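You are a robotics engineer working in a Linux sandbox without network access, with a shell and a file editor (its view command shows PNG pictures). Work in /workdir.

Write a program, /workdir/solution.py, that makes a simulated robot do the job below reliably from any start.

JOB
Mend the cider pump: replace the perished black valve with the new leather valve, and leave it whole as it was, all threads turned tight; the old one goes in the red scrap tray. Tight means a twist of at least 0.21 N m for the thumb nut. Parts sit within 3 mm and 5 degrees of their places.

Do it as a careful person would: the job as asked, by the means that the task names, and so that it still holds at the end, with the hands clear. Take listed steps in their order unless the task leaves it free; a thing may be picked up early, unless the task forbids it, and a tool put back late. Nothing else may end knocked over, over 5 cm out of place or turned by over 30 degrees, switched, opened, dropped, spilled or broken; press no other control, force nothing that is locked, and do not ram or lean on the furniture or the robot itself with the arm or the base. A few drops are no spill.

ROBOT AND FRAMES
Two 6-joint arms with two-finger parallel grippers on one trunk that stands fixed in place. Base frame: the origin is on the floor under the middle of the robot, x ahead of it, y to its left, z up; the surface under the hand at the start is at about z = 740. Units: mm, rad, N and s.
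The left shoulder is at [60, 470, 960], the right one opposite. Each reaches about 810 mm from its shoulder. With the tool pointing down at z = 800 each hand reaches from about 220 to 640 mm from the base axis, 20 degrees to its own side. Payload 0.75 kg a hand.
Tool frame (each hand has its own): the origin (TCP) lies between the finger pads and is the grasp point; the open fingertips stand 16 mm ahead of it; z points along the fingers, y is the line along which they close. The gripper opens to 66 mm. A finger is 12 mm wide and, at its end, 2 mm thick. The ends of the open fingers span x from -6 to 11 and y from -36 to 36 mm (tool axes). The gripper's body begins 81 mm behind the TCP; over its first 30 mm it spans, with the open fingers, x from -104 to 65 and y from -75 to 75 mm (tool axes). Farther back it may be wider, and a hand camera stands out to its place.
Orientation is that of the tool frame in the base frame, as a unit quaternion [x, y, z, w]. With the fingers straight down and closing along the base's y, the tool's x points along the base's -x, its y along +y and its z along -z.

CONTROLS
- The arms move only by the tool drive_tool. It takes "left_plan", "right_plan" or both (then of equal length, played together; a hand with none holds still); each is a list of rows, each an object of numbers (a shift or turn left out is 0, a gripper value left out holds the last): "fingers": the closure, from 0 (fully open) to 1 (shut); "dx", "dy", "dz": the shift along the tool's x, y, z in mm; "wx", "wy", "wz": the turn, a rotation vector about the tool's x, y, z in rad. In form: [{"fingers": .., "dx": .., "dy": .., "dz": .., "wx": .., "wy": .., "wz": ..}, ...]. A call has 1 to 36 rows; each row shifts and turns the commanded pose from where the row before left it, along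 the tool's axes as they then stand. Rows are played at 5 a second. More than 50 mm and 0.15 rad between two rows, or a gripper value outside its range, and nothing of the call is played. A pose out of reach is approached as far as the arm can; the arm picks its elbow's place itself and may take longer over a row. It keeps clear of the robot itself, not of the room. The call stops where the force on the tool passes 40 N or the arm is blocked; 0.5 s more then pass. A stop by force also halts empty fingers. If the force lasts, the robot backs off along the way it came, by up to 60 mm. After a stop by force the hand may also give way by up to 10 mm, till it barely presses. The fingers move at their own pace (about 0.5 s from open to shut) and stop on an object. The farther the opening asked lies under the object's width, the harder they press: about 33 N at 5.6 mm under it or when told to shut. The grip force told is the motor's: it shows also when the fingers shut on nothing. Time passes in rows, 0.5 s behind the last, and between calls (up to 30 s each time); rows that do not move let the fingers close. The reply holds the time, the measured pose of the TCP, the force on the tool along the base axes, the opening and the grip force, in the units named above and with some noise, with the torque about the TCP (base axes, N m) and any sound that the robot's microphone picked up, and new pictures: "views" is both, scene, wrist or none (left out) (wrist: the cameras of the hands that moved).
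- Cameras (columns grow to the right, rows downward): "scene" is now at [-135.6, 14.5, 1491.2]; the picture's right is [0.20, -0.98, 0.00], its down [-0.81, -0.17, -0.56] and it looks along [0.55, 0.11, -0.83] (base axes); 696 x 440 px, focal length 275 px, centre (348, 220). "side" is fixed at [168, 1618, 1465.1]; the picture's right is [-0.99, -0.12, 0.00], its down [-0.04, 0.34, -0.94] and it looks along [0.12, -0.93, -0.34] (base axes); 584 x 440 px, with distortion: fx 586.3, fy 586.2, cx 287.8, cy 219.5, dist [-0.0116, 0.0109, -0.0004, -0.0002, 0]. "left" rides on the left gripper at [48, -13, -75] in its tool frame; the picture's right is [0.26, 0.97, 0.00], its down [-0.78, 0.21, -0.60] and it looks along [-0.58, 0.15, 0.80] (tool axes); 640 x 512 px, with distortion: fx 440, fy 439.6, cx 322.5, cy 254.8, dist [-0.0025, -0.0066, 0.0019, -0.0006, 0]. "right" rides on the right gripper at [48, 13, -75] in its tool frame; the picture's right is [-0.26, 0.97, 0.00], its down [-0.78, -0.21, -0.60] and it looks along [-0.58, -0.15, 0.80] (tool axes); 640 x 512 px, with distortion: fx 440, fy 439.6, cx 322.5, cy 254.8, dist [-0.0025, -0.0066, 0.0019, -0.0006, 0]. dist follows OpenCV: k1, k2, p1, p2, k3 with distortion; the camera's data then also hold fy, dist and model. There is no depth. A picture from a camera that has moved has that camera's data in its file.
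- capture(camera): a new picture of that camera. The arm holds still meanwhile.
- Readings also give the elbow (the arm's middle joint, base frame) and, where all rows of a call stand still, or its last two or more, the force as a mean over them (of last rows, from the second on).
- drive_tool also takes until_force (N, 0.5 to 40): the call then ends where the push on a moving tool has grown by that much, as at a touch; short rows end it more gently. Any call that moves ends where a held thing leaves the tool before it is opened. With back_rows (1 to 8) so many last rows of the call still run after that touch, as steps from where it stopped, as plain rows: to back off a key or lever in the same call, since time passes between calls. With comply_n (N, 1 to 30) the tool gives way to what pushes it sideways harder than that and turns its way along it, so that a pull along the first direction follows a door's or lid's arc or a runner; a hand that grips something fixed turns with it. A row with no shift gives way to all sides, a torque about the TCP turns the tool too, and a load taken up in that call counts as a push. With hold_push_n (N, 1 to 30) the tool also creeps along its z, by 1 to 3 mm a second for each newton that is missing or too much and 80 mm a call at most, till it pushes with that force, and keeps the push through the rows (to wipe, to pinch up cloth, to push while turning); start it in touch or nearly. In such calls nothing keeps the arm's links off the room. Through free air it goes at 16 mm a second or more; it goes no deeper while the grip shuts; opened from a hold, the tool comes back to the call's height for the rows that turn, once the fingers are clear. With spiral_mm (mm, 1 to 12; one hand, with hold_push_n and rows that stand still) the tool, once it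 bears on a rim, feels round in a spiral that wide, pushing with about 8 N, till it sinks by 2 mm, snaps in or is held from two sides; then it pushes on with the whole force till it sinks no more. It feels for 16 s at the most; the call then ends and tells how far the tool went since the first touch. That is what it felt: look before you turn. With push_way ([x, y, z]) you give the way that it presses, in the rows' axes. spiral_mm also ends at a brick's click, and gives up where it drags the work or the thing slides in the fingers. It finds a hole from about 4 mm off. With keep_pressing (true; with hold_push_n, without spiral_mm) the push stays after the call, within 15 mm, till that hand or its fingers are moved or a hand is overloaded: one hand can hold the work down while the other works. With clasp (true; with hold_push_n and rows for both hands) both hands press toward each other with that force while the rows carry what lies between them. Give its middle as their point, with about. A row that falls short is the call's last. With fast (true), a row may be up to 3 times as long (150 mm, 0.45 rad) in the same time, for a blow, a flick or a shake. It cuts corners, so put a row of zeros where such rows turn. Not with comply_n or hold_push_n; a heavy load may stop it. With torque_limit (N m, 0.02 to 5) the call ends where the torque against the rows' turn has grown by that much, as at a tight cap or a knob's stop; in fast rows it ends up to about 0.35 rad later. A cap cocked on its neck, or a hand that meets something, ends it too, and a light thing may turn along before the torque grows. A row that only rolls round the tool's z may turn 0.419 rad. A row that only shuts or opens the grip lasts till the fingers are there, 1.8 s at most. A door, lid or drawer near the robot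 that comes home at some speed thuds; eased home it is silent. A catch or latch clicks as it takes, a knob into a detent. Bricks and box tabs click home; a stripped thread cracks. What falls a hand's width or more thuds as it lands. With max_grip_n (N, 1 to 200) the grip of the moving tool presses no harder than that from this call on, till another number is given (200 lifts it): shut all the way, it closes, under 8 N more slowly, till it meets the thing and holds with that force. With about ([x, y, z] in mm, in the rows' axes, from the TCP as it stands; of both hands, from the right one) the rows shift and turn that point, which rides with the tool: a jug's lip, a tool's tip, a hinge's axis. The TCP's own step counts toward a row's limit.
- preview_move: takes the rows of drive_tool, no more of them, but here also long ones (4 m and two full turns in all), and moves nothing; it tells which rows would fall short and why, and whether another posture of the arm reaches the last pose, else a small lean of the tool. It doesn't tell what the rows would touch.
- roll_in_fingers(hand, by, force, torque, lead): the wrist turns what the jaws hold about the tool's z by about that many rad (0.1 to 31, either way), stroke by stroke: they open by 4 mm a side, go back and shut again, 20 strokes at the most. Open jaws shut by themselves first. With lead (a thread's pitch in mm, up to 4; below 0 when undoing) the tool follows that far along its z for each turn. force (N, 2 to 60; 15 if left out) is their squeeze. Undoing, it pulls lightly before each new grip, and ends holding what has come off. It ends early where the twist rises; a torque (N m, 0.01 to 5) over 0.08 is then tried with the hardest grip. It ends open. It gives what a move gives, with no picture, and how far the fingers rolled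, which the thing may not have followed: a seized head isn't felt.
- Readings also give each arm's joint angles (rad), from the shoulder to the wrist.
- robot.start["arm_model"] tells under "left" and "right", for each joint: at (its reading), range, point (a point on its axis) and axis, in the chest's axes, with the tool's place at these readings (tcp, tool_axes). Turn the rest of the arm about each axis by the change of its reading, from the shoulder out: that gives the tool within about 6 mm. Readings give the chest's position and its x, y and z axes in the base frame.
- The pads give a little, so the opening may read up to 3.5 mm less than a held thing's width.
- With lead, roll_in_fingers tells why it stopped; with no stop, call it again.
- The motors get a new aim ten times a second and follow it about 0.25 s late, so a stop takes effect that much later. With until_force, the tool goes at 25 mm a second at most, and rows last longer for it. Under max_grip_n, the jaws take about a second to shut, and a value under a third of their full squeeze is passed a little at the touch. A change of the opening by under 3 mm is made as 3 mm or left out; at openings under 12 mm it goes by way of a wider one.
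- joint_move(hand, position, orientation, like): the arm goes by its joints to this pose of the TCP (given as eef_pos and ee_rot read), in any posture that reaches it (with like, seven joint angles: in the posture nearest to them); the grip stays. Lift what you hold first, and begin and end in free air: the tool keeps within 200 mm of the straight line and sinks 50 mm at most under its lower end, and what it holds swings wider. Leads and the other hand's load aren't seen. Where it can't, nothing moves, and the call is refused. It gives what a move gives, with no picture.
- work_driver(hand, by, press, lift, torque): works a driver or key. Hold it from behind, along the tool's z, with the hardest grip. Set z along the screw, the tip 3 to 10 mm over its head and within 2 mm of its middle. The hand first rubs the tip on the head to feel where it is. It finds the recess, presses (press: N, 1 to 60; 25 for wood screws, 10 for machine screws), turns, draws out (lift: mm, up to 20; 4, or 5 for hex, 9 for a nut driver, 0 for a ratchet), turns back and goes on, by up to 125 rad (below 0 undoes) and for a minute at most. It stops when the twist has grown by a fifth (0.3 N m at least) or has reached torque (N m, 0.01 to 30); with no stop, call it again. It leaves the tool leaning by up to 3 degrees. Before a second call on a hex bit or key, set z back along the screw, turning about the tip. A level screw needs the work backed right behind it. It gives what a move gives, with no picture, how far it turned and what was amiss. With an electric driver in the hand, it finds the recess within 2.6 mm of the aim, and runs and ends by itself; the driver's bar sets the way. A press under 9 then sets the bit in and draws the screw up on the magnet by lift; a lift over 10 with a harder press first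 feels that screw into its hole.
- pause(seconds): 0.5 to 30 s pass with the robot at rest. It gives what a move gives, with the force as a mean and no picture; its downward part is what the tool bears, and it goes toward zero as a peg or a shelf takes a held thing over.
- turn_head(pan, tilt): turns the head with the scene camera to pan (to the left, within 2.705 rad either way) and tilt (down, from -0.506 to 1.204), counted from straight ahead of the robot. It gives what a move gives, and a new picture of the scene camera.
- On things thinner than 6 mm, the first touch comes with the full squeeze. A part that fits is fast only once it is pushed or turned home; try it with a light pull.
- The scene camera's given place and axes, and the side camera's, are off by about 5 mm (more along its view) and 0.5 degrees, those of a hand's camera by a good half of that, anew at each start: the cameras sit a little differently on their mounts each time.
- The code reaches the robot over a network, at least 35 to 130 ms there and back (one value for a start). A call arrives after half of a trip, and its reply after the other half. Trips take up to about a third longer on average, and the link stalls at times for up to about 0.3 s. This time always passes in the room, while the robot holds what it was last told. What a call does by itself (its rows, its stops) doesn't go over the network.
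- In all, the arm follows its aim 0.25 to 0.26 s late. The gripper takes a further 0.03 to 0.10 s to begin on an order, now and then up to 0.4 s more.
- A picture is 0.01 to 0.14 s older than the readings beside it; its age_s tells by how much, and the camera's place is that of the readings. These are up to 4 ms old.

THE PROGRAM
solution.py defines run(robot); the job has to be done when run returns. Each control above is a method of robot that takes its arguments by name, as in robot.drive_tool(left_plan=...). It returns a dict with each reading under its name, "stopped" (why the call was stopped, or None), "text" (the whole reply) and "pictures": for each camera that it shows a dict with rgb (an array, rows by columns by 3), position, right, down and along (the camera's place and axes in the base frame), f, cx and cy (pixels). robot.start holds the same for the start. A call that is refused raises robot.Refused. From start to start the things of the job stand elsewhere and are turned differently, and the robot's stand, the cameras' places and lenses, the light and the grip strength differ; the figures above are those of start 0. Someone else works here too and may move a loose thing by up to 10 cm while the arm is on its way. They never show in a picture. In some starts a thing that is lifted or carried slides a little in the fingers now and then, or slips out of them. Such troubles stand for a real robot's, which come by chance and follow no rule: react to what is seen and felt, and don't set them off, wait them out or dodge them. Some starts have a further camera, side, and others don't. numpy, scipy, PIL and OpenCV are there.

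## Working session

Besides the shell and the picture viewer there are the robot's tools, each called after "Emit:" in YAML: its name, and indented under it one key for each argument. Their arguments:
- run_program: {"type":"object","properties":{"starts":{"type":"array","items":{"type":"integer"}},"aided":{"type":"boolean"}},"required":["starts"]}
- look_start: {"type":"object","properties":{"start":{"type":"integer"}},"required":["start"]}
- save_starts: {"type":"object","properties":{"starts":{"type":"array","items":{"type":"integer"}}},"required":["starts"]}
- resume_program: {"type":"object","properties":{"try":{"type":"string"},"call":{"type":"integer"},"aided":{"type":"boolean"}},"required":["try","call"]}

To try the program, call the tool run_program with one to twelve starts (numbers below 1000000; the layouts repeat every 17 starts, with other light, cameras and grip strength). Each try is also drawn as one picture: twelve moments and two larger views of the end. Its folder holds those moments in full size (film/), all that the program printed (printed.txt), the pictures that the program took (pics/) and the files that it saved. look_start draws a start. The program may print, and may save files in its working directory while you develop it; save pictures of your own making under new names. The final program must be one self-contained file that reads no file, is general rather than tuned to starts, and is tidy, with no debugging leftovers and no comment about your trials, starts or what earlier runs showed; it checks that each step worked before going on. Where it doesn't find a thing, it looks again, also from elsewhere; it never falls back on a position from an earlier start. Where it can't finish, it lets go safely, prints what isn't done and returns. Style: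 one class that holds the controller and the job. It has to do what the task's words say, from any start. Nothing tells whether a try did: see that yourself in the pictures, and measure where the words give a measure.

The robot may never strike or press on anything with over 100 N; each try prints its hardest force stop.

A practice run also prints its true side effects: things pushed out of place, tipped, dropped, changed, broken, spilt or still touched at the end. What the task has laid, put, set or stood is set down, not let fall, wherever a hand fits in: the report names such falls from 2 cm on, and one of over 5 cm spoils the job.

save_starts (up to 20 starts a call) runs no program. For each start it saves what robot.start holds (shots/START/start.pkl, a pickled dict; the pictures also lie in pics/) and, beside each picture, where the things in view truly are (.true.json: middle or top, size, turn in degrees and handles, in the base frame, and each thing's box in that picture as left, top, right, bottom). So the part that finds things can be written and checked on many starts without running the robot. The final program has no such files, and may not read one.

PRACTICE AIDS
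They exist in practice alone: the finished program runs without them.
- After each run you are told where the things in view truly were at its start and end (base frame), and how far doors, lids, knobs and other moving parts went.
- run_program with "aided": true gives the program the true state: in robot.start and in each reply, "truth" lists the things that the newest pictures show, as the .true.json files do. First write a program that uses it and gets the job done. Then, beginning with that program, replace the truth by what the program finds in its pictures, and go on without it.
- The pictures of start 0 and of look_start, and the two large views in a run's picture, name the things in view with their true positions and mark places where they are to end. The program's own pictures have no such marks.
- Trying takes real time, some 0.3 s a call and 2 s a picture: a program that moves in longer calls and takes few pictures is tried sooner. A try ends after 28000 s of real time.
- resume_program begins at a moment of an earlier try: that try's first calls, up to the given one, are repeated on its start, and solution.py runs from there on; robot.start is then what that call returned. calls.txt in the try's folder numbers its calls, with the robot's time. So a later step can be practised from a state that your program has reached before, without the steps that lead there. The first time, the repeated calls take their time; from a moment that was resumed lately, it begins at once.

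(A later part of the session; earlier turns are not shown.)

```bash
cd /workdir; cat src/n_world.py; cat src/c_parts.py
```

```text
    # ------------------------------------------------------------ where the parts are

    def pose(self, name):
        if name == 'table':
            return np.eye(4)
        if name in SIDES:
            return self.tool(name)
        return self.pose(self.things[name].parent) @ self.things[name].place

    def note(self, name, parent, pose):
        self.things[name] = Record(parent=parent, place=inverse(self.pose(parent)) @ pose)

    def group(self, name):
        """The part or hand, with all that rests on it."""
        return [name] + [member for child, thing in self.things.items() if thing.parent == name
                         for member in self.group(child)]

    def holder(self, name):
        return next((hand for hand in SIDES if name in self.group(hand)), None)

    def held(self, hand):
        return (self.group(hand) + [None])[1]

    def scene(self, without=()):
        return [(PARTS[name], self.pose(name)) for name in self.things if name not in without]

    def partner(self, hand, girth):
        """The other arm, as a scene."""
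        other = PARTNER[hand]
        return [(limb(self.arms[other], self.joints(other), self.width(other), girth), self.tool(other))]

    def shape(self, name):
        """The names and solids of what is fitted to a picture together with the part."""
        names = [member for member in self.group(name) if member in (name, 'barrel', 'head')]
        back = inverse(self.pose(name))
        return names, [solid for member in names for solid in placed(PARTS[member].solids, back @ self.pose(member))]

    # ------------------------------------------------------------ looking

    def calibrate_cameras(self):
        for hand in SIDES:
            picture = self.now['pictures'][hand]
            self.mounts[hand], _ = calibrate(picture, inverse(self.read(hand)) @ camera_pose(picture), self.width(hand))

    def view(self, hand):
        picture = self.robot.capture(camera=hand)['pictures'][hand]
        view = make_view(picture, self.tool(hand) @ self.mounts[hand])
        mask_fingers(view, self.mounts[hand], self.width(hand))
        view.hiding = [] if self.motors[PARTNER[hand]].resting else self.partner(hand, 1.5)
        return view

    def match(self, view, name, guesses, prior, reach):
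        """The best fit of a part near one of the guesses; None if the picture doesn't show it there."""
        names, solids = self.shape(name)
        others = [(thing.solids, pose) for thing, pose in self.scene(names + ['dish']) + view.hiding]
        fits = [fit(view, solids, guess, prior, others, reach) for guess in guesses]
        colour = PARTS[name].colour * (1 if len(guesses) > 1 else 0.4)
        fits = [seen for seen in fits if seen.quality >= PARTS[name].quality and seen.colour >= colour
                and seen.count >= (90 if name == 'foot' else 18)]
        return max(fits, key=lambda seen: seen.quality + seen.colour / 2, default=None)

    def discover(self, view, name):
        """Searches the whole picture for a part that stands on the table, and notes it if it is there."""
        twins = [self.pose(nut) for nut in NUTS if name in NUTS and nut != name]
        guesses = [guess for guess in scan(view, self.shape(name)[1], PARTS[name].yaws, 4)
                   if all(np.linalg.norm(guess[:2, 3] - twin[:2, 3]) > 27 for twin in twins)]
        seen = self.match(view, name, guesses, firmness(25, 20, 0.08, 0.2 if len(PARTS[name].yaws) > 1 else 0.001), 24)
        if seen is None or abs(seen.pose[2, 3] - TABLE) > 50:
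            return False
        (x, y, z), yaw = seen.pose[:3, 3], heading(seen.pose[:3, 0])
        if name == 'guard':
            yaw += min(QUARTERS, key=lambda angle: abs(wrap(yaw + angle - heading(self.pose(name)[:3, 0]))))
        if name == 'foot':
            self.belief[self.slots['foot']] = x, y, yaw
            self.doubt[self.slots['foot'], self.slots['foot']] += np.diag(FOOT_SPREAD ** 2)
            z = TABLE
        self.note(name, 'table', standing(x, y, z, yaw))
        return True

    def fix(self, hand, view):
        """Learns from the picture how the hand stands to the pump; tells whether it shows the pump."""
        for reach in (21, 75):
            seen = self.match(view, 'foot', [self.pose('foot')], firmness(25, 25, 0.1, 0.1), reach)
            if seen is not None:
                self.learn(hand, seen, middle_of(self.shape('foot')[1]))
                view.pose = self.pose('foot') @ inverse(seen.pose) @ view.pose
                return True
        return False

    def sight(self, hand, name):
        """Looks at a part that is not in the hand and notes where it stands; gives the view."""
        view, parent = self.view(hand), self.things[name].parent
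        if name in self.group('foot'):
            if not self.fix(hand, view) and name not in TALL:
                raise LookupError('foot')
            if name in ('foot', 'old valve', *NUTS):
                return view
        yaw = 0.1 if len(PARTS[name].yaws) > 1 else 0.001
        for reach in (30,) if parent == 'foot' else (24, 90):
            prior = firmness(3, 1, 0.005, yaw) if parent == 'foot' else firmness(15, 8, 0.02, yaw)
            seen = self.match(view, name, [self.pose(name)], prior, reach)
            if seen is not None:
                self.note(name, parent, standing(*seen.pose[:3, 3], heading(seen.pose[:3, 0])))
                return view
        raise LookupError('foot' if parent == 'foot' and name in TALL else name)

    def is_seated(self, hand, name):
        """Tells whether the part is on the pump, and the hand sees it there."""
        if self.things[name].parent != 'foot':
            return False
        view = self.sight(hand, 'foot')
        return self.match(view, name, [self.pose(name)], firmness(2, 5, 0.02, 0.05), 24) is not None

    def holds(self, hand, name):
        least, most = PARTS[name].widths
        return least < self.width(hand) < most

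    def check_hold(self, hand, name):
        """Makes sure that the part is still in the fingers, and notes how it sits there."""
        if not self.holds(hand, name):
            raise LookupError(name)
        seen = self.match(self.view(hand), name, [self.pose(name)], firmness(2.5, 4, 0.02, 0.001), 30)
        if seen is not None:
            self.note(name, hand, seen.pose)

    def facing(self, hand, target, way, lean, distance):
        """The tool's pose at which its camera sees the target between the jaws."""
        axes, mount = aimed(way, lean), self.mounts[hand]
        return frame(target - axes @ (mount[:3, :3] @ unit((0, -0.08, 1)) * distance + mount[:3, 3]), axes)

    def open_up(self, hand):
        if self.width(hand) < FULL_WIDTH - 3:
            self.jaws(hand, FULL_WIDTH)

    def gaze(self, hand, target, distance):
        """Brings the camera of an empty hand to that distance from the target, if it can."""
        self.open_up(hand)
        for lean, share in product((0.0, 0.25, 0.5), (0.5, 0, 1)):
            tool = self.facing(hand, target, share * heading(target - self.arms[hand].shoulder), lean, distance)
            if self.merit(hand, [tool], self.outside(hand), self.scene()) > 0.95:
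                self.travel(hand, tool)
                return True
        return False

    def seek(self, name):
        """Looks over the table, beginning where the part was last thought to be, till it is found."""
        last = self.pose(name)[:2, 3]
        spots = sorted(LOOKOUTS, key=lambda spot: np.linalg.norm(spot - last))
        for distance, (x, y) in product((450, 370), [last] + spots):
            hand = 'left' if y >= 0 else 'right'
            if self.gaze(hand, np.array([x, y, TABLE + 50]), distance):
                if self.discover(self.view(hand), name) and self.confirm(name):
                    return
        raise RuntimeError(f'I cannot find the {name}')

    def confirm(self, name):
        """Has a second, nearer look at a part that seems to have been found."""
        middle = self.pose(name)[:3, 3] + UP * PARTS[name].top / 2
        hand = 'left' if middle[1] >= 0 else 'right'
        try:
            self.gaze(hand, middle, 330 if name == 'foot' else 280)
            self.sight(hand, name)
        except LookupError:
            return False
        return True

    def vantages(self, hand, name):
        """The two poses from which the hand best sees where the part in the other hand is; the nearer one first."""
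        self.open_up(hand)
        pose, points, tools, gains = self.pose(name), self.outside(hand), [], []
        target = np.r_[pose[:2, 3], np.clip(pose[2, 3], TABLE + 70, TABLE + 150)]
        scene, spots = self.scene() + self.partner(hand, 50), apply(pose, PARTS[name].skin)
        hiding = [(thing.solids, place) for thing, place in self.scene(self.group(name)) + self.partner(hand, 1.5)]
        for way, lean in product(np.arange(-11, 12) * 0.22, (0.0, 0.22, 0.45)):
            for distance in (255, 300, 350, 420):
                tool = self.facing(hand, target, way, lean, distance)
                eye = apply(tool, self.mounts[hand][:3, 3])
                if eye[0] < 540 and self.merit(hand, [tool], points, scene) > 0.75:
                    shown, ray = np.mean(cast(hiding, eye, spots - eye)[0] > 1), unit(target - eye)
                    gains.append((1000 * shown / distance) ** 2 * (np.eye(3) - np.outer(ray, ray)))
                    tools.append(tool)
                    break
        if not tools:
            raise RuntimeError(f'the {hand} hand cannot watch the {name}')
        gains, tools = np.array(gains), np.array(tools)
        doubts = np.linalg.inv(np.eye(3) / 4 + gains[:, None] + gains)
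        away = np.linalg.norm(tools[:, :3, 3] - self.tool(hand)[:3, 3], axis=1)
        apart = np.linalg.norm(tools[:, None, :3, 3] - tools[:, :3, 3], axis=2)
        costs = np.log(doubts[..., 0, 0] + doubts[..., 1, 1]) + (away[:, None] + apart) / 800
        return tools[list(np.unravel_index(costs.argmin(), costs.shape))]

    def inspect(self, name):
        """Notes how a part truly hangs over the pump; but for a nut, the other hand looks at it from two sides."""
        hand, shown = self.holder(name), 0
        watcher = hand if name in NUTS else PARTNER[hand]
        prior = firmness(3, 3, 0.025, 0.08 if len(PARTS[name].yaws) > 1 else 0.001)
        for tool in [self.tool(hand)] if watcher == hand else self.vantages(watcher, name):
            if np.linalg.norm(tool - self.tool(watcher)) > 15:
                self.follow(watcher, tool)
            seen = self.match(self.sight(watcher, 'foot'), name, [self.pose(name)], prior, 24)
            if seen is not None:
                self.note(name, hand, seen.pose)
                prior, shown = seen.weight, shown + 1
        if not shown or not self.holds(hand, name):
            raise LookupError(name)

    def rise(self, name, place):
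        """How high the other hand sees the held part's lower rim over its place; of the plunger, the head counts."""
        member = self.group(name)[-1]
        home = self.pose('foot') @ place @ inverse(self.pose(name)) @ self.pose(member)
        view = self.sight(PARTNER[self.holder(name)], 'foot')
        seen = self.match(view, member, [self.pose(member)], firmness(1.2, 6, 0.03, 0.03), 24)
        offset = inverse(home) @ (self.pose(member) if seen is None else seen.pose)
        return offset[2, 3] + PARTS[member].radius * np.linalg.norm(offset[2, :2])

# ---------------------------------------------------------------- the parts, each about its own bottom middle
# In the foot's axes x runs along the line of the two tie rods and the spout points along -y.

OTHER, WOOD, STEEL, GREEN, COPPER, BRASS, LEATHER, RED, RUBBER = range(9)
ROD_X, ROD_TOP, THREAD_PITCH = 58.0, 163.0, 1.25

FOOT = [block(WOOD, 219, 149.3, 0.4, 26.2), block(GREEN, 138, 28, 26, 38, rims=''),
        round_solid(GREEN, 39.9, 26, 38, rims='l'), round_solid(GREEN, 39.9, 38, 42.8, top=35.5, rims=''),
        round_solid(GREEN, 35.9, 42.8, 51.6, bore=28.9, rims='lhb'), pipe(BRASS, 6.8, (0, 30, 35), (0, 72, 35))]
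HEAD = [round_solid(GREEN, 28.9, 0, 9.8), round_solid(GREEN, 16.9, 9.8, 23, rims='h'),
        pipe(BRASS, 5.5, (0, -15, 16.6), (0, -45.5, 18.2)), pipe(BRASS, 5.5, (0, -45.5, 18.2), (0, -57.2, 9.6)),
        pipe(BRASS, 5.5, (0, -57.2, 9.6), (0, -60.4, -1.5))]
GUARD = [round_solid(STEEL, 21.9, 0, 4.2, bore=17.4, rims='lhb'), round_solid(STEEL, 22, 20, 27)]
TRAY = [block(RED, 120, 120, 0, 4, rims='')]
for sign in (-1, 1):
    FOOT += [pipe(GREEN, 6.2, (-69, sign * 14, 31.9), (69, sign * 14, 31.9)),
             pipe(GREEN, 6.2, (sign * 69, -14, 31.9), (sign * 69, 14, 31.9)),
             round_solid(STEEL, 6.85, 38, 43.8, sign * ROD_X), round_solid(STEEL, 3.85, 43.8, ROD_TOP, sign * ROD_X, rims='')]
    GUARD += [block(STEEL, 4, 10, 4, 20, x=sign * 19.5, rims='s'), block(STEEL, 10, 4, 4, 20, y=sign * 19.5, rims='s')]
    HEAD += [round_solid(GREEN, 11.8, 0, 9.8, sign * ROD_X), block(GREEN, 24, 17.7, 0, 9.6, sign * 38.3)]
    TRAY += [block(RED, 4, 116, 4, 25, x=sign * 63, rims='h'), block(RED, 116, 4, 4, 25, y=sign * 63, rims='h')]
BARREL = [round_solid(COPPER, 27.8, 0, 100, bore=24.3, rims='lhb')]
PLUNGER = [round_solid(OTHER, 19.8, 0, 13, top=23.3, rims='l'), round_solid(OTHER, 23.3, 13, 20.5, rims='h'),
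           round_solid(STEEL, 5.8, 20.5, 113, rims=''), round_solid(WOOD, 11.9, 113, 125, rims='l'),
           round_solid(WOOD, 11.9, 125, 131, top=18, rims=''), round_solid(WOOD, 18, 131, 145, rims=''),
           round_solid(WOOD, 18, 145, 149, top=15.5, rims=''), round_solid(WOOD, 15.5, 149, 151.5, top=5, rims='')]
NUT = [round_solid(BRASS, 9, 0, 6.4, rims='l'), round_solid(BRASS, 14, 6.4, 17.7, bore=4, rims='lhb')]
NEW_VALVE = [round_solid(LEATHER, 27, 0, 3.6), round_solid(BRASS, 12.6, 3.6, 17.7)]
OLD_VALVE = [round_solid(RUBBER, 27, 0, 3.6), round_solid(RUBBER, 12.6, 3.6, 17.7, rims='h')]
DISH = [round_solid(OTHER, 76, 0, 12, bore=48)]
ROBOT = [block(OTHER, 600, 1400, 700, 832, x=-110)] + [round_solid(OTHER, 70, 832, 1050, 60, y) for y in (-470, 470)]


def part(solids, quality=0.5, colour=0.4, yaws=(0.0,), weight=0.0, **grip):
    """A part counts as seen from that quality and colour of fit on, and is sought at those yaws.

    It is gripped with the pad point (tool axes) on its axis at height, from jaws opened to opening, which then
    read within widths. The tool has one of the leans, comes in from the standoff, and frees the part by a lift.
    On the way to its seat it passes gates: heights at which it starts, is through and stops, and the part to follow."""
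    points = skin(solids, 9.0)
    return Record(solids=solids, skin=points, radius=np.hypot(*points.T[:2]).max(), top=points[:, 2].max(),
                  quality=quality, colour=colour, yaws=yaws, weight=weight, **grip)


NUT_GRIP = dict(pad=(0, 0, 8), height=12, opening=38, widths=(22, 30), leans=(0, 0.2, 0.4, 0.55), lift=20,
                standoff=32)
VALVE_GRIP = dict(pad=(2, 0, 12), height=13, opening=40, widths=(18, 27), leans=(0.6, 0.75, 0.9, 0.3, 0), lift=32,
                  standoff=50, gates=[(15, 7, 1, 'foot')])
NUTS, TALL = ('first nut', 'second nut'), ('barrel', 'plunger')
PARTS = {
    'foot': part(FOOT, colour=0.3, yaws=np.arange(-12, 0) * np.pi / 12),
    'tray': part(TRAY, quality=0.45, yaws=np.arange(6) * np.pi / 12),
    'head': part(HEAD, colour=0.0, weight=2.8), 'dish': part(DISH),
    'plunger': part(PLUNGER, colour=0.0, yaws=np.arange(24) * np.pi / 12, weight=3.0, pad=(0, 0, 5), height=138,
                    opening=56, widths=(30, 40), leans=(1.0, 0.75, 1.25), lift=100, standoff=45,
                    gates=[(68, 60, 52, 'foot')]),
    'barrel': part(BARREL, colour=0.2, weight=5.2, pad=(2, 0, 5), height=85, opening=66, widths=(50, 58),
                   leans=(0.9, 0.65, 1.15), lift=42, standoff=55, gates=[(32, 23, 14, 'guard'), (11, 3.5, -2, 'foot')]),
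    'guard': part(GUARD, quality=0.6, yaws=np.arange(4) * np.pi / 8, pad=(2, 0, 6), height=23.5, opening=58,
                  widths=(39, 48), leans=(0.6, 0.75, 0.9), lift=30, standoff=50, gates=[(18, 8, 1, 'foot')]),
    'old valve': part(OLD_VALVE, quality=0.3, **VALVE_GRIP),
    'new valve': part(NEW_VALVE, quality=0.6, colour=0.3, **VALVE_GRIP),
    **{name: part(NUT, quality=0.55, colour=0.2, **NUT_GRIP) for name in NUTS}}

# Where each part belongs, in the foot's axes.
SEATS = {'old valve': frame((0, 0, 42)), 'guard': frame((0, 0, 46)), 'barrel': frame((0, 0, 46)),
         'plunger': frame((0, 0, 73)), 'head': frame((0, 0, 146)),
         NUTS[0]: frame((-ROD_X, 0, 156)), NUTS[1]: frame((ROD_X, 0, 156))}
HEAD_ON_PISTON = frame((0, 0, 26))
TRAY_FLOOR = frame((0, 0, 4))


def grasp(name, way, lean):
    """The tool's pose, in the part's axes, that grips it from that heading and with that lean."""
    axes = aimed(way, lean)
    return frame(UP * PARTS[name].height - axes @ PARTS[name].pad, axes)
```

```bash
cd /workdir; cat src/p_job.py
```

```text
    # ------------------------------------------------------------ taking and putting

    def approach(self, hand, name, hold):
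        """Brings the open jaws round the part, looking at it twice on the way in."""
        self.jaws(hand, PARTS[name].opening)
        for _ in range(4):
            planned = self.pose(name)
            self.travel(hand, backed(planned @ hold, PARTS[name].standoff))
            self.sight(hand, name)
            if np.linalg.norm(gap(planned, self.pose(name), (0, 0, 0))[:3]) < 14:
                break
            if self.merits(hand, name, [self.pose(name) @ hold])[0].max() < 0.3:
                raise LookupError(None)
        near = backed(self.pose(name) @ hold, 0.6 * PARTS[name].standoff)
        self.move(hand, near)
        self.settle(hand, near, (2, 4, 0.04, 0.04), tries=3)
        self.sight(hand, name)
        self.move(hand, backed(self.pose(name) @ hold, 2), pace=9)
        self.centre(hand, name, hold)

    def centre(self, hand, name, hold):
        self.settle(hand, self.pose(name) @ hold, (1.2, 1.6, 0.03, 0.03), PARTS[name].pad)
        self.relax(hand)

    def clamp(self, hand, name):
        self.jaws(hand, 0)
        if not self.holds(hand, name):
            self.withdraw(hand, name)
            raise LookupError('foot' if self.is_seated(hand, name) else name)

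    def withdraw(self, hand, name):
        self.jaws(hand, PARTS[name].opening)
        self.move(hand, backed(self.tool(hand), 0.75 * PARTS[name].standoff))

    def lift(self, hand, name):
        """Takes the part in the shut jaws over from what it stood on; the piston brings the head along."""
        start, stood = self.tool(hand), self.things[name]
        place = inverse(start) @ self.pose(name)
        place[1, 3] -= apply(place, UP * PARTS[name].height)[1]
        self.things[name] = Record(parent=hand, place=place)
        if name == 'plunger':
            self.things['head'] = Record(parent=name, place=HEAD_ON_PISTON)
        height = PARTS[name].lift if stood.parent == 'foot' else 22
        if self.slide(hand, start, self.point(name), height, stride=11) < height - 8:
            self.slide(hand, start, self.point(name), -4)
            self.release(name, stood.parent, stood.place, hand)
            raise LookupError(None)
        self.check_hold(hand, name)

    def take(self, name, grip):
        self.approach(grip.hand, name, grip.hold)
        self.clamp(grip.hand, name)
        self.lift(grip.hand, name)

    def goal(self, name, parent, place):
        """The tool's pose that has the held part at a place on the parent."""
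        return self.pose(parent) @ place @ inverse(self.things[name].place)

    def point(self, name):
        """The bottom middle of the held part, in the tool's axes."""
        return self.things[name].place[:3, 3]

    def bring(self, name, parent, place, turns):
        """Carries the held part to just over its place, at the best of the turns; gives the place so turned."""
        hand = self.holder(name)
        for _ in range(4):
            chosen, merit = self.best_turn(name, parent, place, turns)
            if merit < 0.15:
                raise LookupError(None)
            planned = self.goal(name, parent, chosen)
            self.travel(hand, backed(planned, up=PARTS[name].lift if parent == 'foot' else 32))
            self.check_hold(hand, name)
            if parent == 'foot':
                self.inspect(name)
            if np.linalg.norm(gap(planned, self.goal(name, parent, chosen), self.point(name))[:3]) < 12:
                return chosen
        raise LookupError(parent)

    def release(self, name, parent, place, watcher):
        hand, pose, target = self.holder(name), self.pose(name), self.pose(parent) @ place
        self.note(name, parent, standing(*pose[:2, 3], target[2, 3], heading(pose[:3, 0])))
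        if name == 'plunger' and parent == 'foot':
            self.things['head'] = Record(parent=parent, place=SEATS['head'])
        self.relax(hand)
        self.withdraw(hand, name)
        self.sight(watcher, name)

    def put(self, name, parent, place):
        """Sets the held part down on the table or in the tray."""
        hand, place = self.holder(name), self.bring(name, parent, place, TURNS)
        goal = self.goal(name, parent, place)
        self.move(hand, backed(goal, up=10), pace=7)
        self.settle(hand, backed(goal, up=10), (5, 4, 0.025, 0.06), self.point(name), tries=3)
        if self.slide(hand, goal, self.point(name), -14) > 9:
            raise LookupError(None)
        self.release(name, parent, place, hand)

    def pass_gate(self, name, place, gate):
        """Lowers the held part through a narrow place, lifting it and looking anew where it doesn't go."""
        hand, (above, through, below, guide) = self.holder(name), gate
        within = 0.8, 2.2, 0.015 if name in TALL else 0.03, 0.012 if name == 'plunger' else 0.05
        for attempt in range(7):
            aside = (inverse(self.pose('foot')) @ self.pose(guide))[:3, 3] * (1, 1, 0)
            goal = self.goal(name, 'foot', frame(aside + level(2.4 * attempt) * 0.8 * (attempt > 1)) @ place)
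            self.slide(hand, goal, self.point(name), above + 2, stride=10)
            self.settle(hand, backed(goal, up=above), within, self.point(name), tries=6)
            height = self.slide(hand, goal, self.point(name), below)
            if max(height, self.rise(name, place)) < through:
                return
            self.slide(hand, goal, self.point(name), above + 10, stride=10)
            self.inspect(name)
        self.slide(hand, self.goal(name, 'foot', place), self.point(name), PARTS[name].lift, stride=11)
        raise LookupError(None)

    def insert(self, name, place, turns):
        """Sets the held part in its seat, under the eye of the other hand."""
        hand, place = self.holder(name), self.bring(name, 'foot', place, turns)
        for gate in PARTS[name].gates:
            self.pass_gate(name, place, gate)
        if name == 'plunger':
            self.slide(hand, self.goal(name, 'foot', place), self.point(name), -2, stride=12)
        self.release(name, 'foot', place, PARTNER[hand])

    def persist(self, step, *arguments):
        """Tries a step until it says that it is done, setting right what goes amiss on the way."""
        amiss = []
        for _ in range(8):
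            try:
                while amiss:
                    self.recover(amiss[-1])
                    amiss.pop()
                if step(*arguments):
                    return
            except LookupError as trouble:
                amiss = [name for name in amiss if name != trouble.args[0]] + [trouble.args[0]]
        raise RuntimeError(f'it went wrong too often with the {arguments[0]}')

    def free_hands(self):
        """Sets down what is still held, and draws empty hands straight back from what they may be close to."""
        for hand in sorted(SIDES, key=lambda hand: self.held(hand) is not None):
            name, tool = self.held(hand), self.tool(hand)
            if name and self.holds(hand, name):
                self.set_aside(name)
            elif not self.motors[hand].resting:
                if name:
                    self.note(name, 'table', standing(*self.pose(name)[:2, 3], TABLE))
                self.glide(hand, self.straight(hand, tool, backed(tool, 35)) or [self.joints(hand)], 12)

    def recover(self, name):
        """Frees the hands, and looks for a part that was not where it should be."""
        self.free_hands()
        if name:
            self.seek(name)

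    def set_aside(self, name):
        for enough, spot in product((0.85, 0.4), self.parking(name)):
            if self.best_turn(name, 'table', spot, TURNS)[1] > enough:
                return self.put(name, 'table', spot)
        raise RuntimeError(f'there is no room for the {name}')

    def park(self, name):
        """Takes a part off the pump and stands it on the table."""
        if self.things[name].parent != 'table':
            grip = self.grip_for(name, self.parking(name), self.own_hands(name))
            if grip is None:
                raise RuntimeError(f'I cannot get at the {name}')
            self.take(name, grip)
            self.put(name, 'table', grip.target)
        return True

    def fetch(self, name, targets, hands, keep_yaw=False, leans=None):
        """Takes up a part for the target that it gives, passing it across the table if one hand can't do both."""
        for _ in range(3):
            grip = self.grip_for(name, targets, hands, keep_yaw, leans)
            if grip is not None:
                self.take(name, grip)
                return grip.target
            self.pass_across(name, targets[0], hands, leans)
        raise RuntimeError(f'I cannot get the {name} to its place')

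    def pass_across(self, name, target, hands, leans):
        now = self.things[name]
        ends = [self.arms[hand].shoulder for hand in SIDES] if len(hands) > 1 else [self.arms[hands[0]].shoulder]
        for spot in sorted(self.parking(name), key=lambda spot: np.linalg.norm(spot[:3, 3] - ends, axis=1).max())[:30]:
            self.things[name] = Record(parent='table', place=spot)
            onward = self.grip_for(name, [target], hands, leans=leans)
            self.things[name] = now
            grip = onward and self.grip_for(name, [spot], self.own_hands(name))
            if grip and min(grip.merit, onward.merit) > 0.55:
                self.take(name, grip)
                return self.put(name, 'table', spot)
        raise RuntimeError(f'I find no place to pass the {name} across')

    def scrap(self, name):
        """Lays a part in the tray; tells whether it lies well inside."""
        self.fetch(name, [self.pose('tray') @ TRAY_FLOOR], self.own_hands(name))
        self.put(name, 'tray', TRAY_FLOOR)
        self.confirm('tray')
        self.sight('left' if self.pose('tray')[1, 3] >= 0 else 'right', name)
        return np.abs(self.things[name].place[:2, 3]).max() < 30

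    def install(self, name, place, within):
        """Brings a part to its place on the foot; tells whether it stands within so many mm of it."""
        foot, keep_yaw = self.pose('foot'), len(PARTS[name].yaws) > 1
        seats = [foot @ place @ standing(0, 0, 0, angle) for angle in (QUARTERS if name == 'guard' else [0])]
        seat = self.fetch(name, seats, self.own_hands(name), keep_yaw)
        self.insert(name, inverse(foot) @ seat, [0.0] if keep_yaw else TURNS)
        return np.linalg.norm(self.things[name].place[:2, 3] - place[:2, 3]) < within

    # ------------------------------------------------------------ the nuts

    def wind(self, name, angle):
        place = self.things[name].place
        place[2, 3] = np.clip(place[2, 3] + angle * THREAD_PITCH / (2 * np.pi), SEATS[name][2, 3], ROD_TOP)

    def turns_to(self, name, height):
        """The angle by which a nut has to be turned to stand at that height on its rod."""
        return (height - self.things[name].place[2, 3]) / THREAD_PITCH * 2 * np.pi

    def recentre(self, hand, name, hold):
        self.jaws(hand, PARTS[name].opening)
        self.sight(hand, name)
        self.move(hand, self.pose(name) @ hold, pace=30)
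        self.centre(hand, name, hold)

    def twist(self, name, strokes, angle, **options):
        """Turns the gripped nut anticlockwise by the angle."""
        hand = strokes.hand
        if strokes.arcs:
            stopped = self.swivel(hand, (inverse(self.tool(hand)) @ self.pose(name))[:3, 3], angle, **options)
        else:
            stopped = self.roll(hand, angle, **options)
        if self.width(hand) < PARTS[name].widths[0]:
            self.withdraw(hand, name)
            raise LookupError('foot')
        self.wind(name, angle)
        return stopped

    def spin(self, name, strokes, way, most):
        """Takes a nut on its rod and yields each time that it is gripped anew for a stroke in that way."""
        hand, angle = strokes.hand, way * strokes.span
        first = turned(strokes.hold, -angle / 2, strokes.arcs)
        self.approach(hand, name, first)
        self.clamp(hand, name)
        for count in range(1, int(most / strokes.span) + 2):
            yield angle
            if strokes.arcs or count % 7 == 0 or self.now['stopped'] or self.width(hand) > PARTS[name].widths[1]:
                self.recentre(hand, name, first)
                self.clamp(hand, name)
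            else:
                self.roll(hand, -angle, [{'fingers': 1 - (PARTS[name].opening - 2) / FULL_WIDTH}], [{}, {'fingers': 1.0}])
        self.withdraw(hand, name)

    def comes_away(self, hand):
        """Pulls lightly at the nut in the jaws; tells whether it follows."""
        start, height = self.tool(hand), 0.0
        for _ in range(4):
            self.edge(hand, backed(start, up=height + 3), (2, 1, 0.05, 0.05), (0, 0, 0), pull=6.0)
            height, before = self.tool(hand)[2, 3] - start[2, 3], height
            if height > 7:
                return True
            if height - before < 1.2:
                break
        self.relax(hand)
        return False

    def unscrew(self, name):
        """Turns a nut off its rod and stands it on the table; an upright hand may turn it on past the rod's end."""
        if self.things[name].parent != 'foot':
            return True
        strokes = self.strokes_for(name)
        hand = strokes.hand
        for angle in self.spin(name, strokes, 1, self.turns_to(name, ROD_TOP) + 14):
            self.twist(name, strokes, angle)
            if self.turns_to(name, ROD_TOP) < (6 if strokes.arcs else 0.1):
                held = inverse(self.tool(hand)) @ self.pose(name)
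                if self.comes_away(hand):
                    self.note(name, 'foot', self.tool(hand) @ held)
                    self.lift(hand, name)
                    self.set_aside(name)
                    return True
        self.wind(name, -12)
        return False

    def start_thread(self, name):
        """Sets a nut on the tip of its rod and turns it till the thread has caught."""
        if self.things[name].parent == 'foot':
            return True
        tip = frame((SEATS[name][0, 3], 0, ROD_TOP))
        plans = filter(None, (self.turning(name, [hand], arcs=True) for hand in SIDES))
        direct = [arcs for arcs in plans if self.grip_for(name, [self.pose('foot') @ tip], [arcs.hand], leans=[arcs.lean])]
        arcs = max(direct, key=lambda plan: plan.score) if direct else self.strokes_for(name, rolls=False)
        hand, first = arcs.hand, turned(arcs.hold, arcs.span / 2, True)
        self.fetch(name, [self.pose('foot') @ tip], [hand], leans=[arcs.lean])
        way = heading(first[:3, 1]) - heading(inverse(self.things[name].place)[:3, 1])
        place = self.bring(name, 'foot', tip, [way])
        for _ in range(6):
            goal = self.goal(name, 'foot', place)
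            self.move(hand, backed(goal, up=6), pace=8)
            self.settle(hand, backed(goal, up=4), (0.7, 1.8, 0.03, 0.06), self.point(name))
            self.slide(hand, goal, self.point(name), -5)
            self.swivel(hand, self.point(name), -arcs.span, press=3.0)
            if not self.comes_away(hand):
                self.things[name] = Record(parent='foot', place=tip)
                self.withdraw(hand, name)
                return True
            self.move(hand, backed(goal, up=PARTS[name].lift), pace=20)
            self.inspect(name)
        raise LookupError(None)

    def tighten(self, name):
        """Turns a nut down to the head, and then on in small steps till the wrist feels it tight."""
        self.start_thread(name)
        strokes, seat = self.strokes_for(name), SEATS[name][2, 3]
        for angle in self.spin(name, strokes, -1, 25 - self.turns_to(name, seat)):
            near = self.turns_to(name, seat) > -10
            if self.twist(name, strokes, angle, **({'torque_limit': 0.15} if near else {})) and near:
                self.recentre(strokes.hand, name, turned(strokes.hold, strokes.span / 2, strokes.arcs))
                tight = self.wring(name, strokes) >= TIGHT + 0.2 * strokes.lean
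                self.jaws(strokes.hand, PARTS[name].opening)
                if tight:
                    self.withdraw(strokes.hand, name)
                    return True
        return False

    def wring(self, name, strokes):
        """Turns the nut on by small steps; gives the greatest twist that it took."""
        hand, most = strokes.hand, 0.0
        self.clamp(hand, name)
        for _ in range(int(strokes.span / 0.1)):
            self.twist(name, strokes, -0.1)
            most = max(most, -self.read(hand)[:3, 2] @ self.now[hand + '_wrist_torque'])
            if most > FIRM + 0.2 * strokes.lean:
                break
        self.relax(hand)
        return most

    # ------------------------------------------------------------ the job

    def survey(self):
        """Finds the pump, the new valve and the tray."""
        self.calibrate_cameras()
        for name, y in (('foot', 0), ('new valve', 330), ('tray', -330)):
            self.note(name, 'table', standing(np.mean(BENCH[0]), y, 0))
        for name, place in SEATS.items():
            self.things[name] = Record(parent='foot', place=place.copy())
        for name in ('foot', 'tray', 'new valve'):
            self.seek(name)
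        self.note('dish', 'table', standing(*self.pose('new valve')[:2, 3], TABLE))
        for hand in SIDES:
            if self.gaze(hand, self.pose('foot')[:3, 3] + UP * 90, 300):
                self.sight(hand, 'foot')
        return True

    def steps(self):
        return ([('find the parts', lambda _: self.survey(), 'search')]
                + [(f'take off the {nut}', self.unscrew, nut) for nut in NUTS]
                + [('lift out the plunger with the head', self.park, 'plunger'),
                   ('lift off the barrel', self.park, 'barrel'),
                   ('take out the valve guard', self.park, 'guard'),
                   ('lay the old valve in the scrap tray', self.scrap, 'old valve'),
                   ('seat the new valve', self.install, 'new valve', SEATS['old valve'], 3.3),
                   ('put back the valve guard', self.install, 'guard', SEATS['guard'], 3.3),
                   ('put back the barrel', self.install, 'barrel', SEATS['barrel'], 3.3),
                   ('put back the plunger with the head', self.install, 'plunger', SEATS['plunger'], 5)]
                + [(f'start the {nut} on its rod', self.start_thread, nut) for nut in NUTS[::-1]]
                + [(f'tighten the {nut}', self.tighten, nut) for nut in NUTS])

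    def let_go(self):
        """Sets down whatever is still held, and takes the hands clear."""
        for action in (self.free_hands, *(partial(self.make_way, hand) for hand in SIDES)):
            try:
                action()
            except (LookupError, RuntimeError, self.robot.Refused) as trouble:
                print(f'A hand could not be cleared: {trouble}')

    def mend(self):
        steps = self.steps()
        try:
            while steps:
                self.persist(*steps[0][1:])
                print('Done:', steps.pop(0)[0])
        except (LookupError, RuntimeError, self.robot.Refused) as trouble:
            print(f'Stopped, as {trouble}. Not done:', '; '.join(step[0] for step in steps))
        self.let_go()
```

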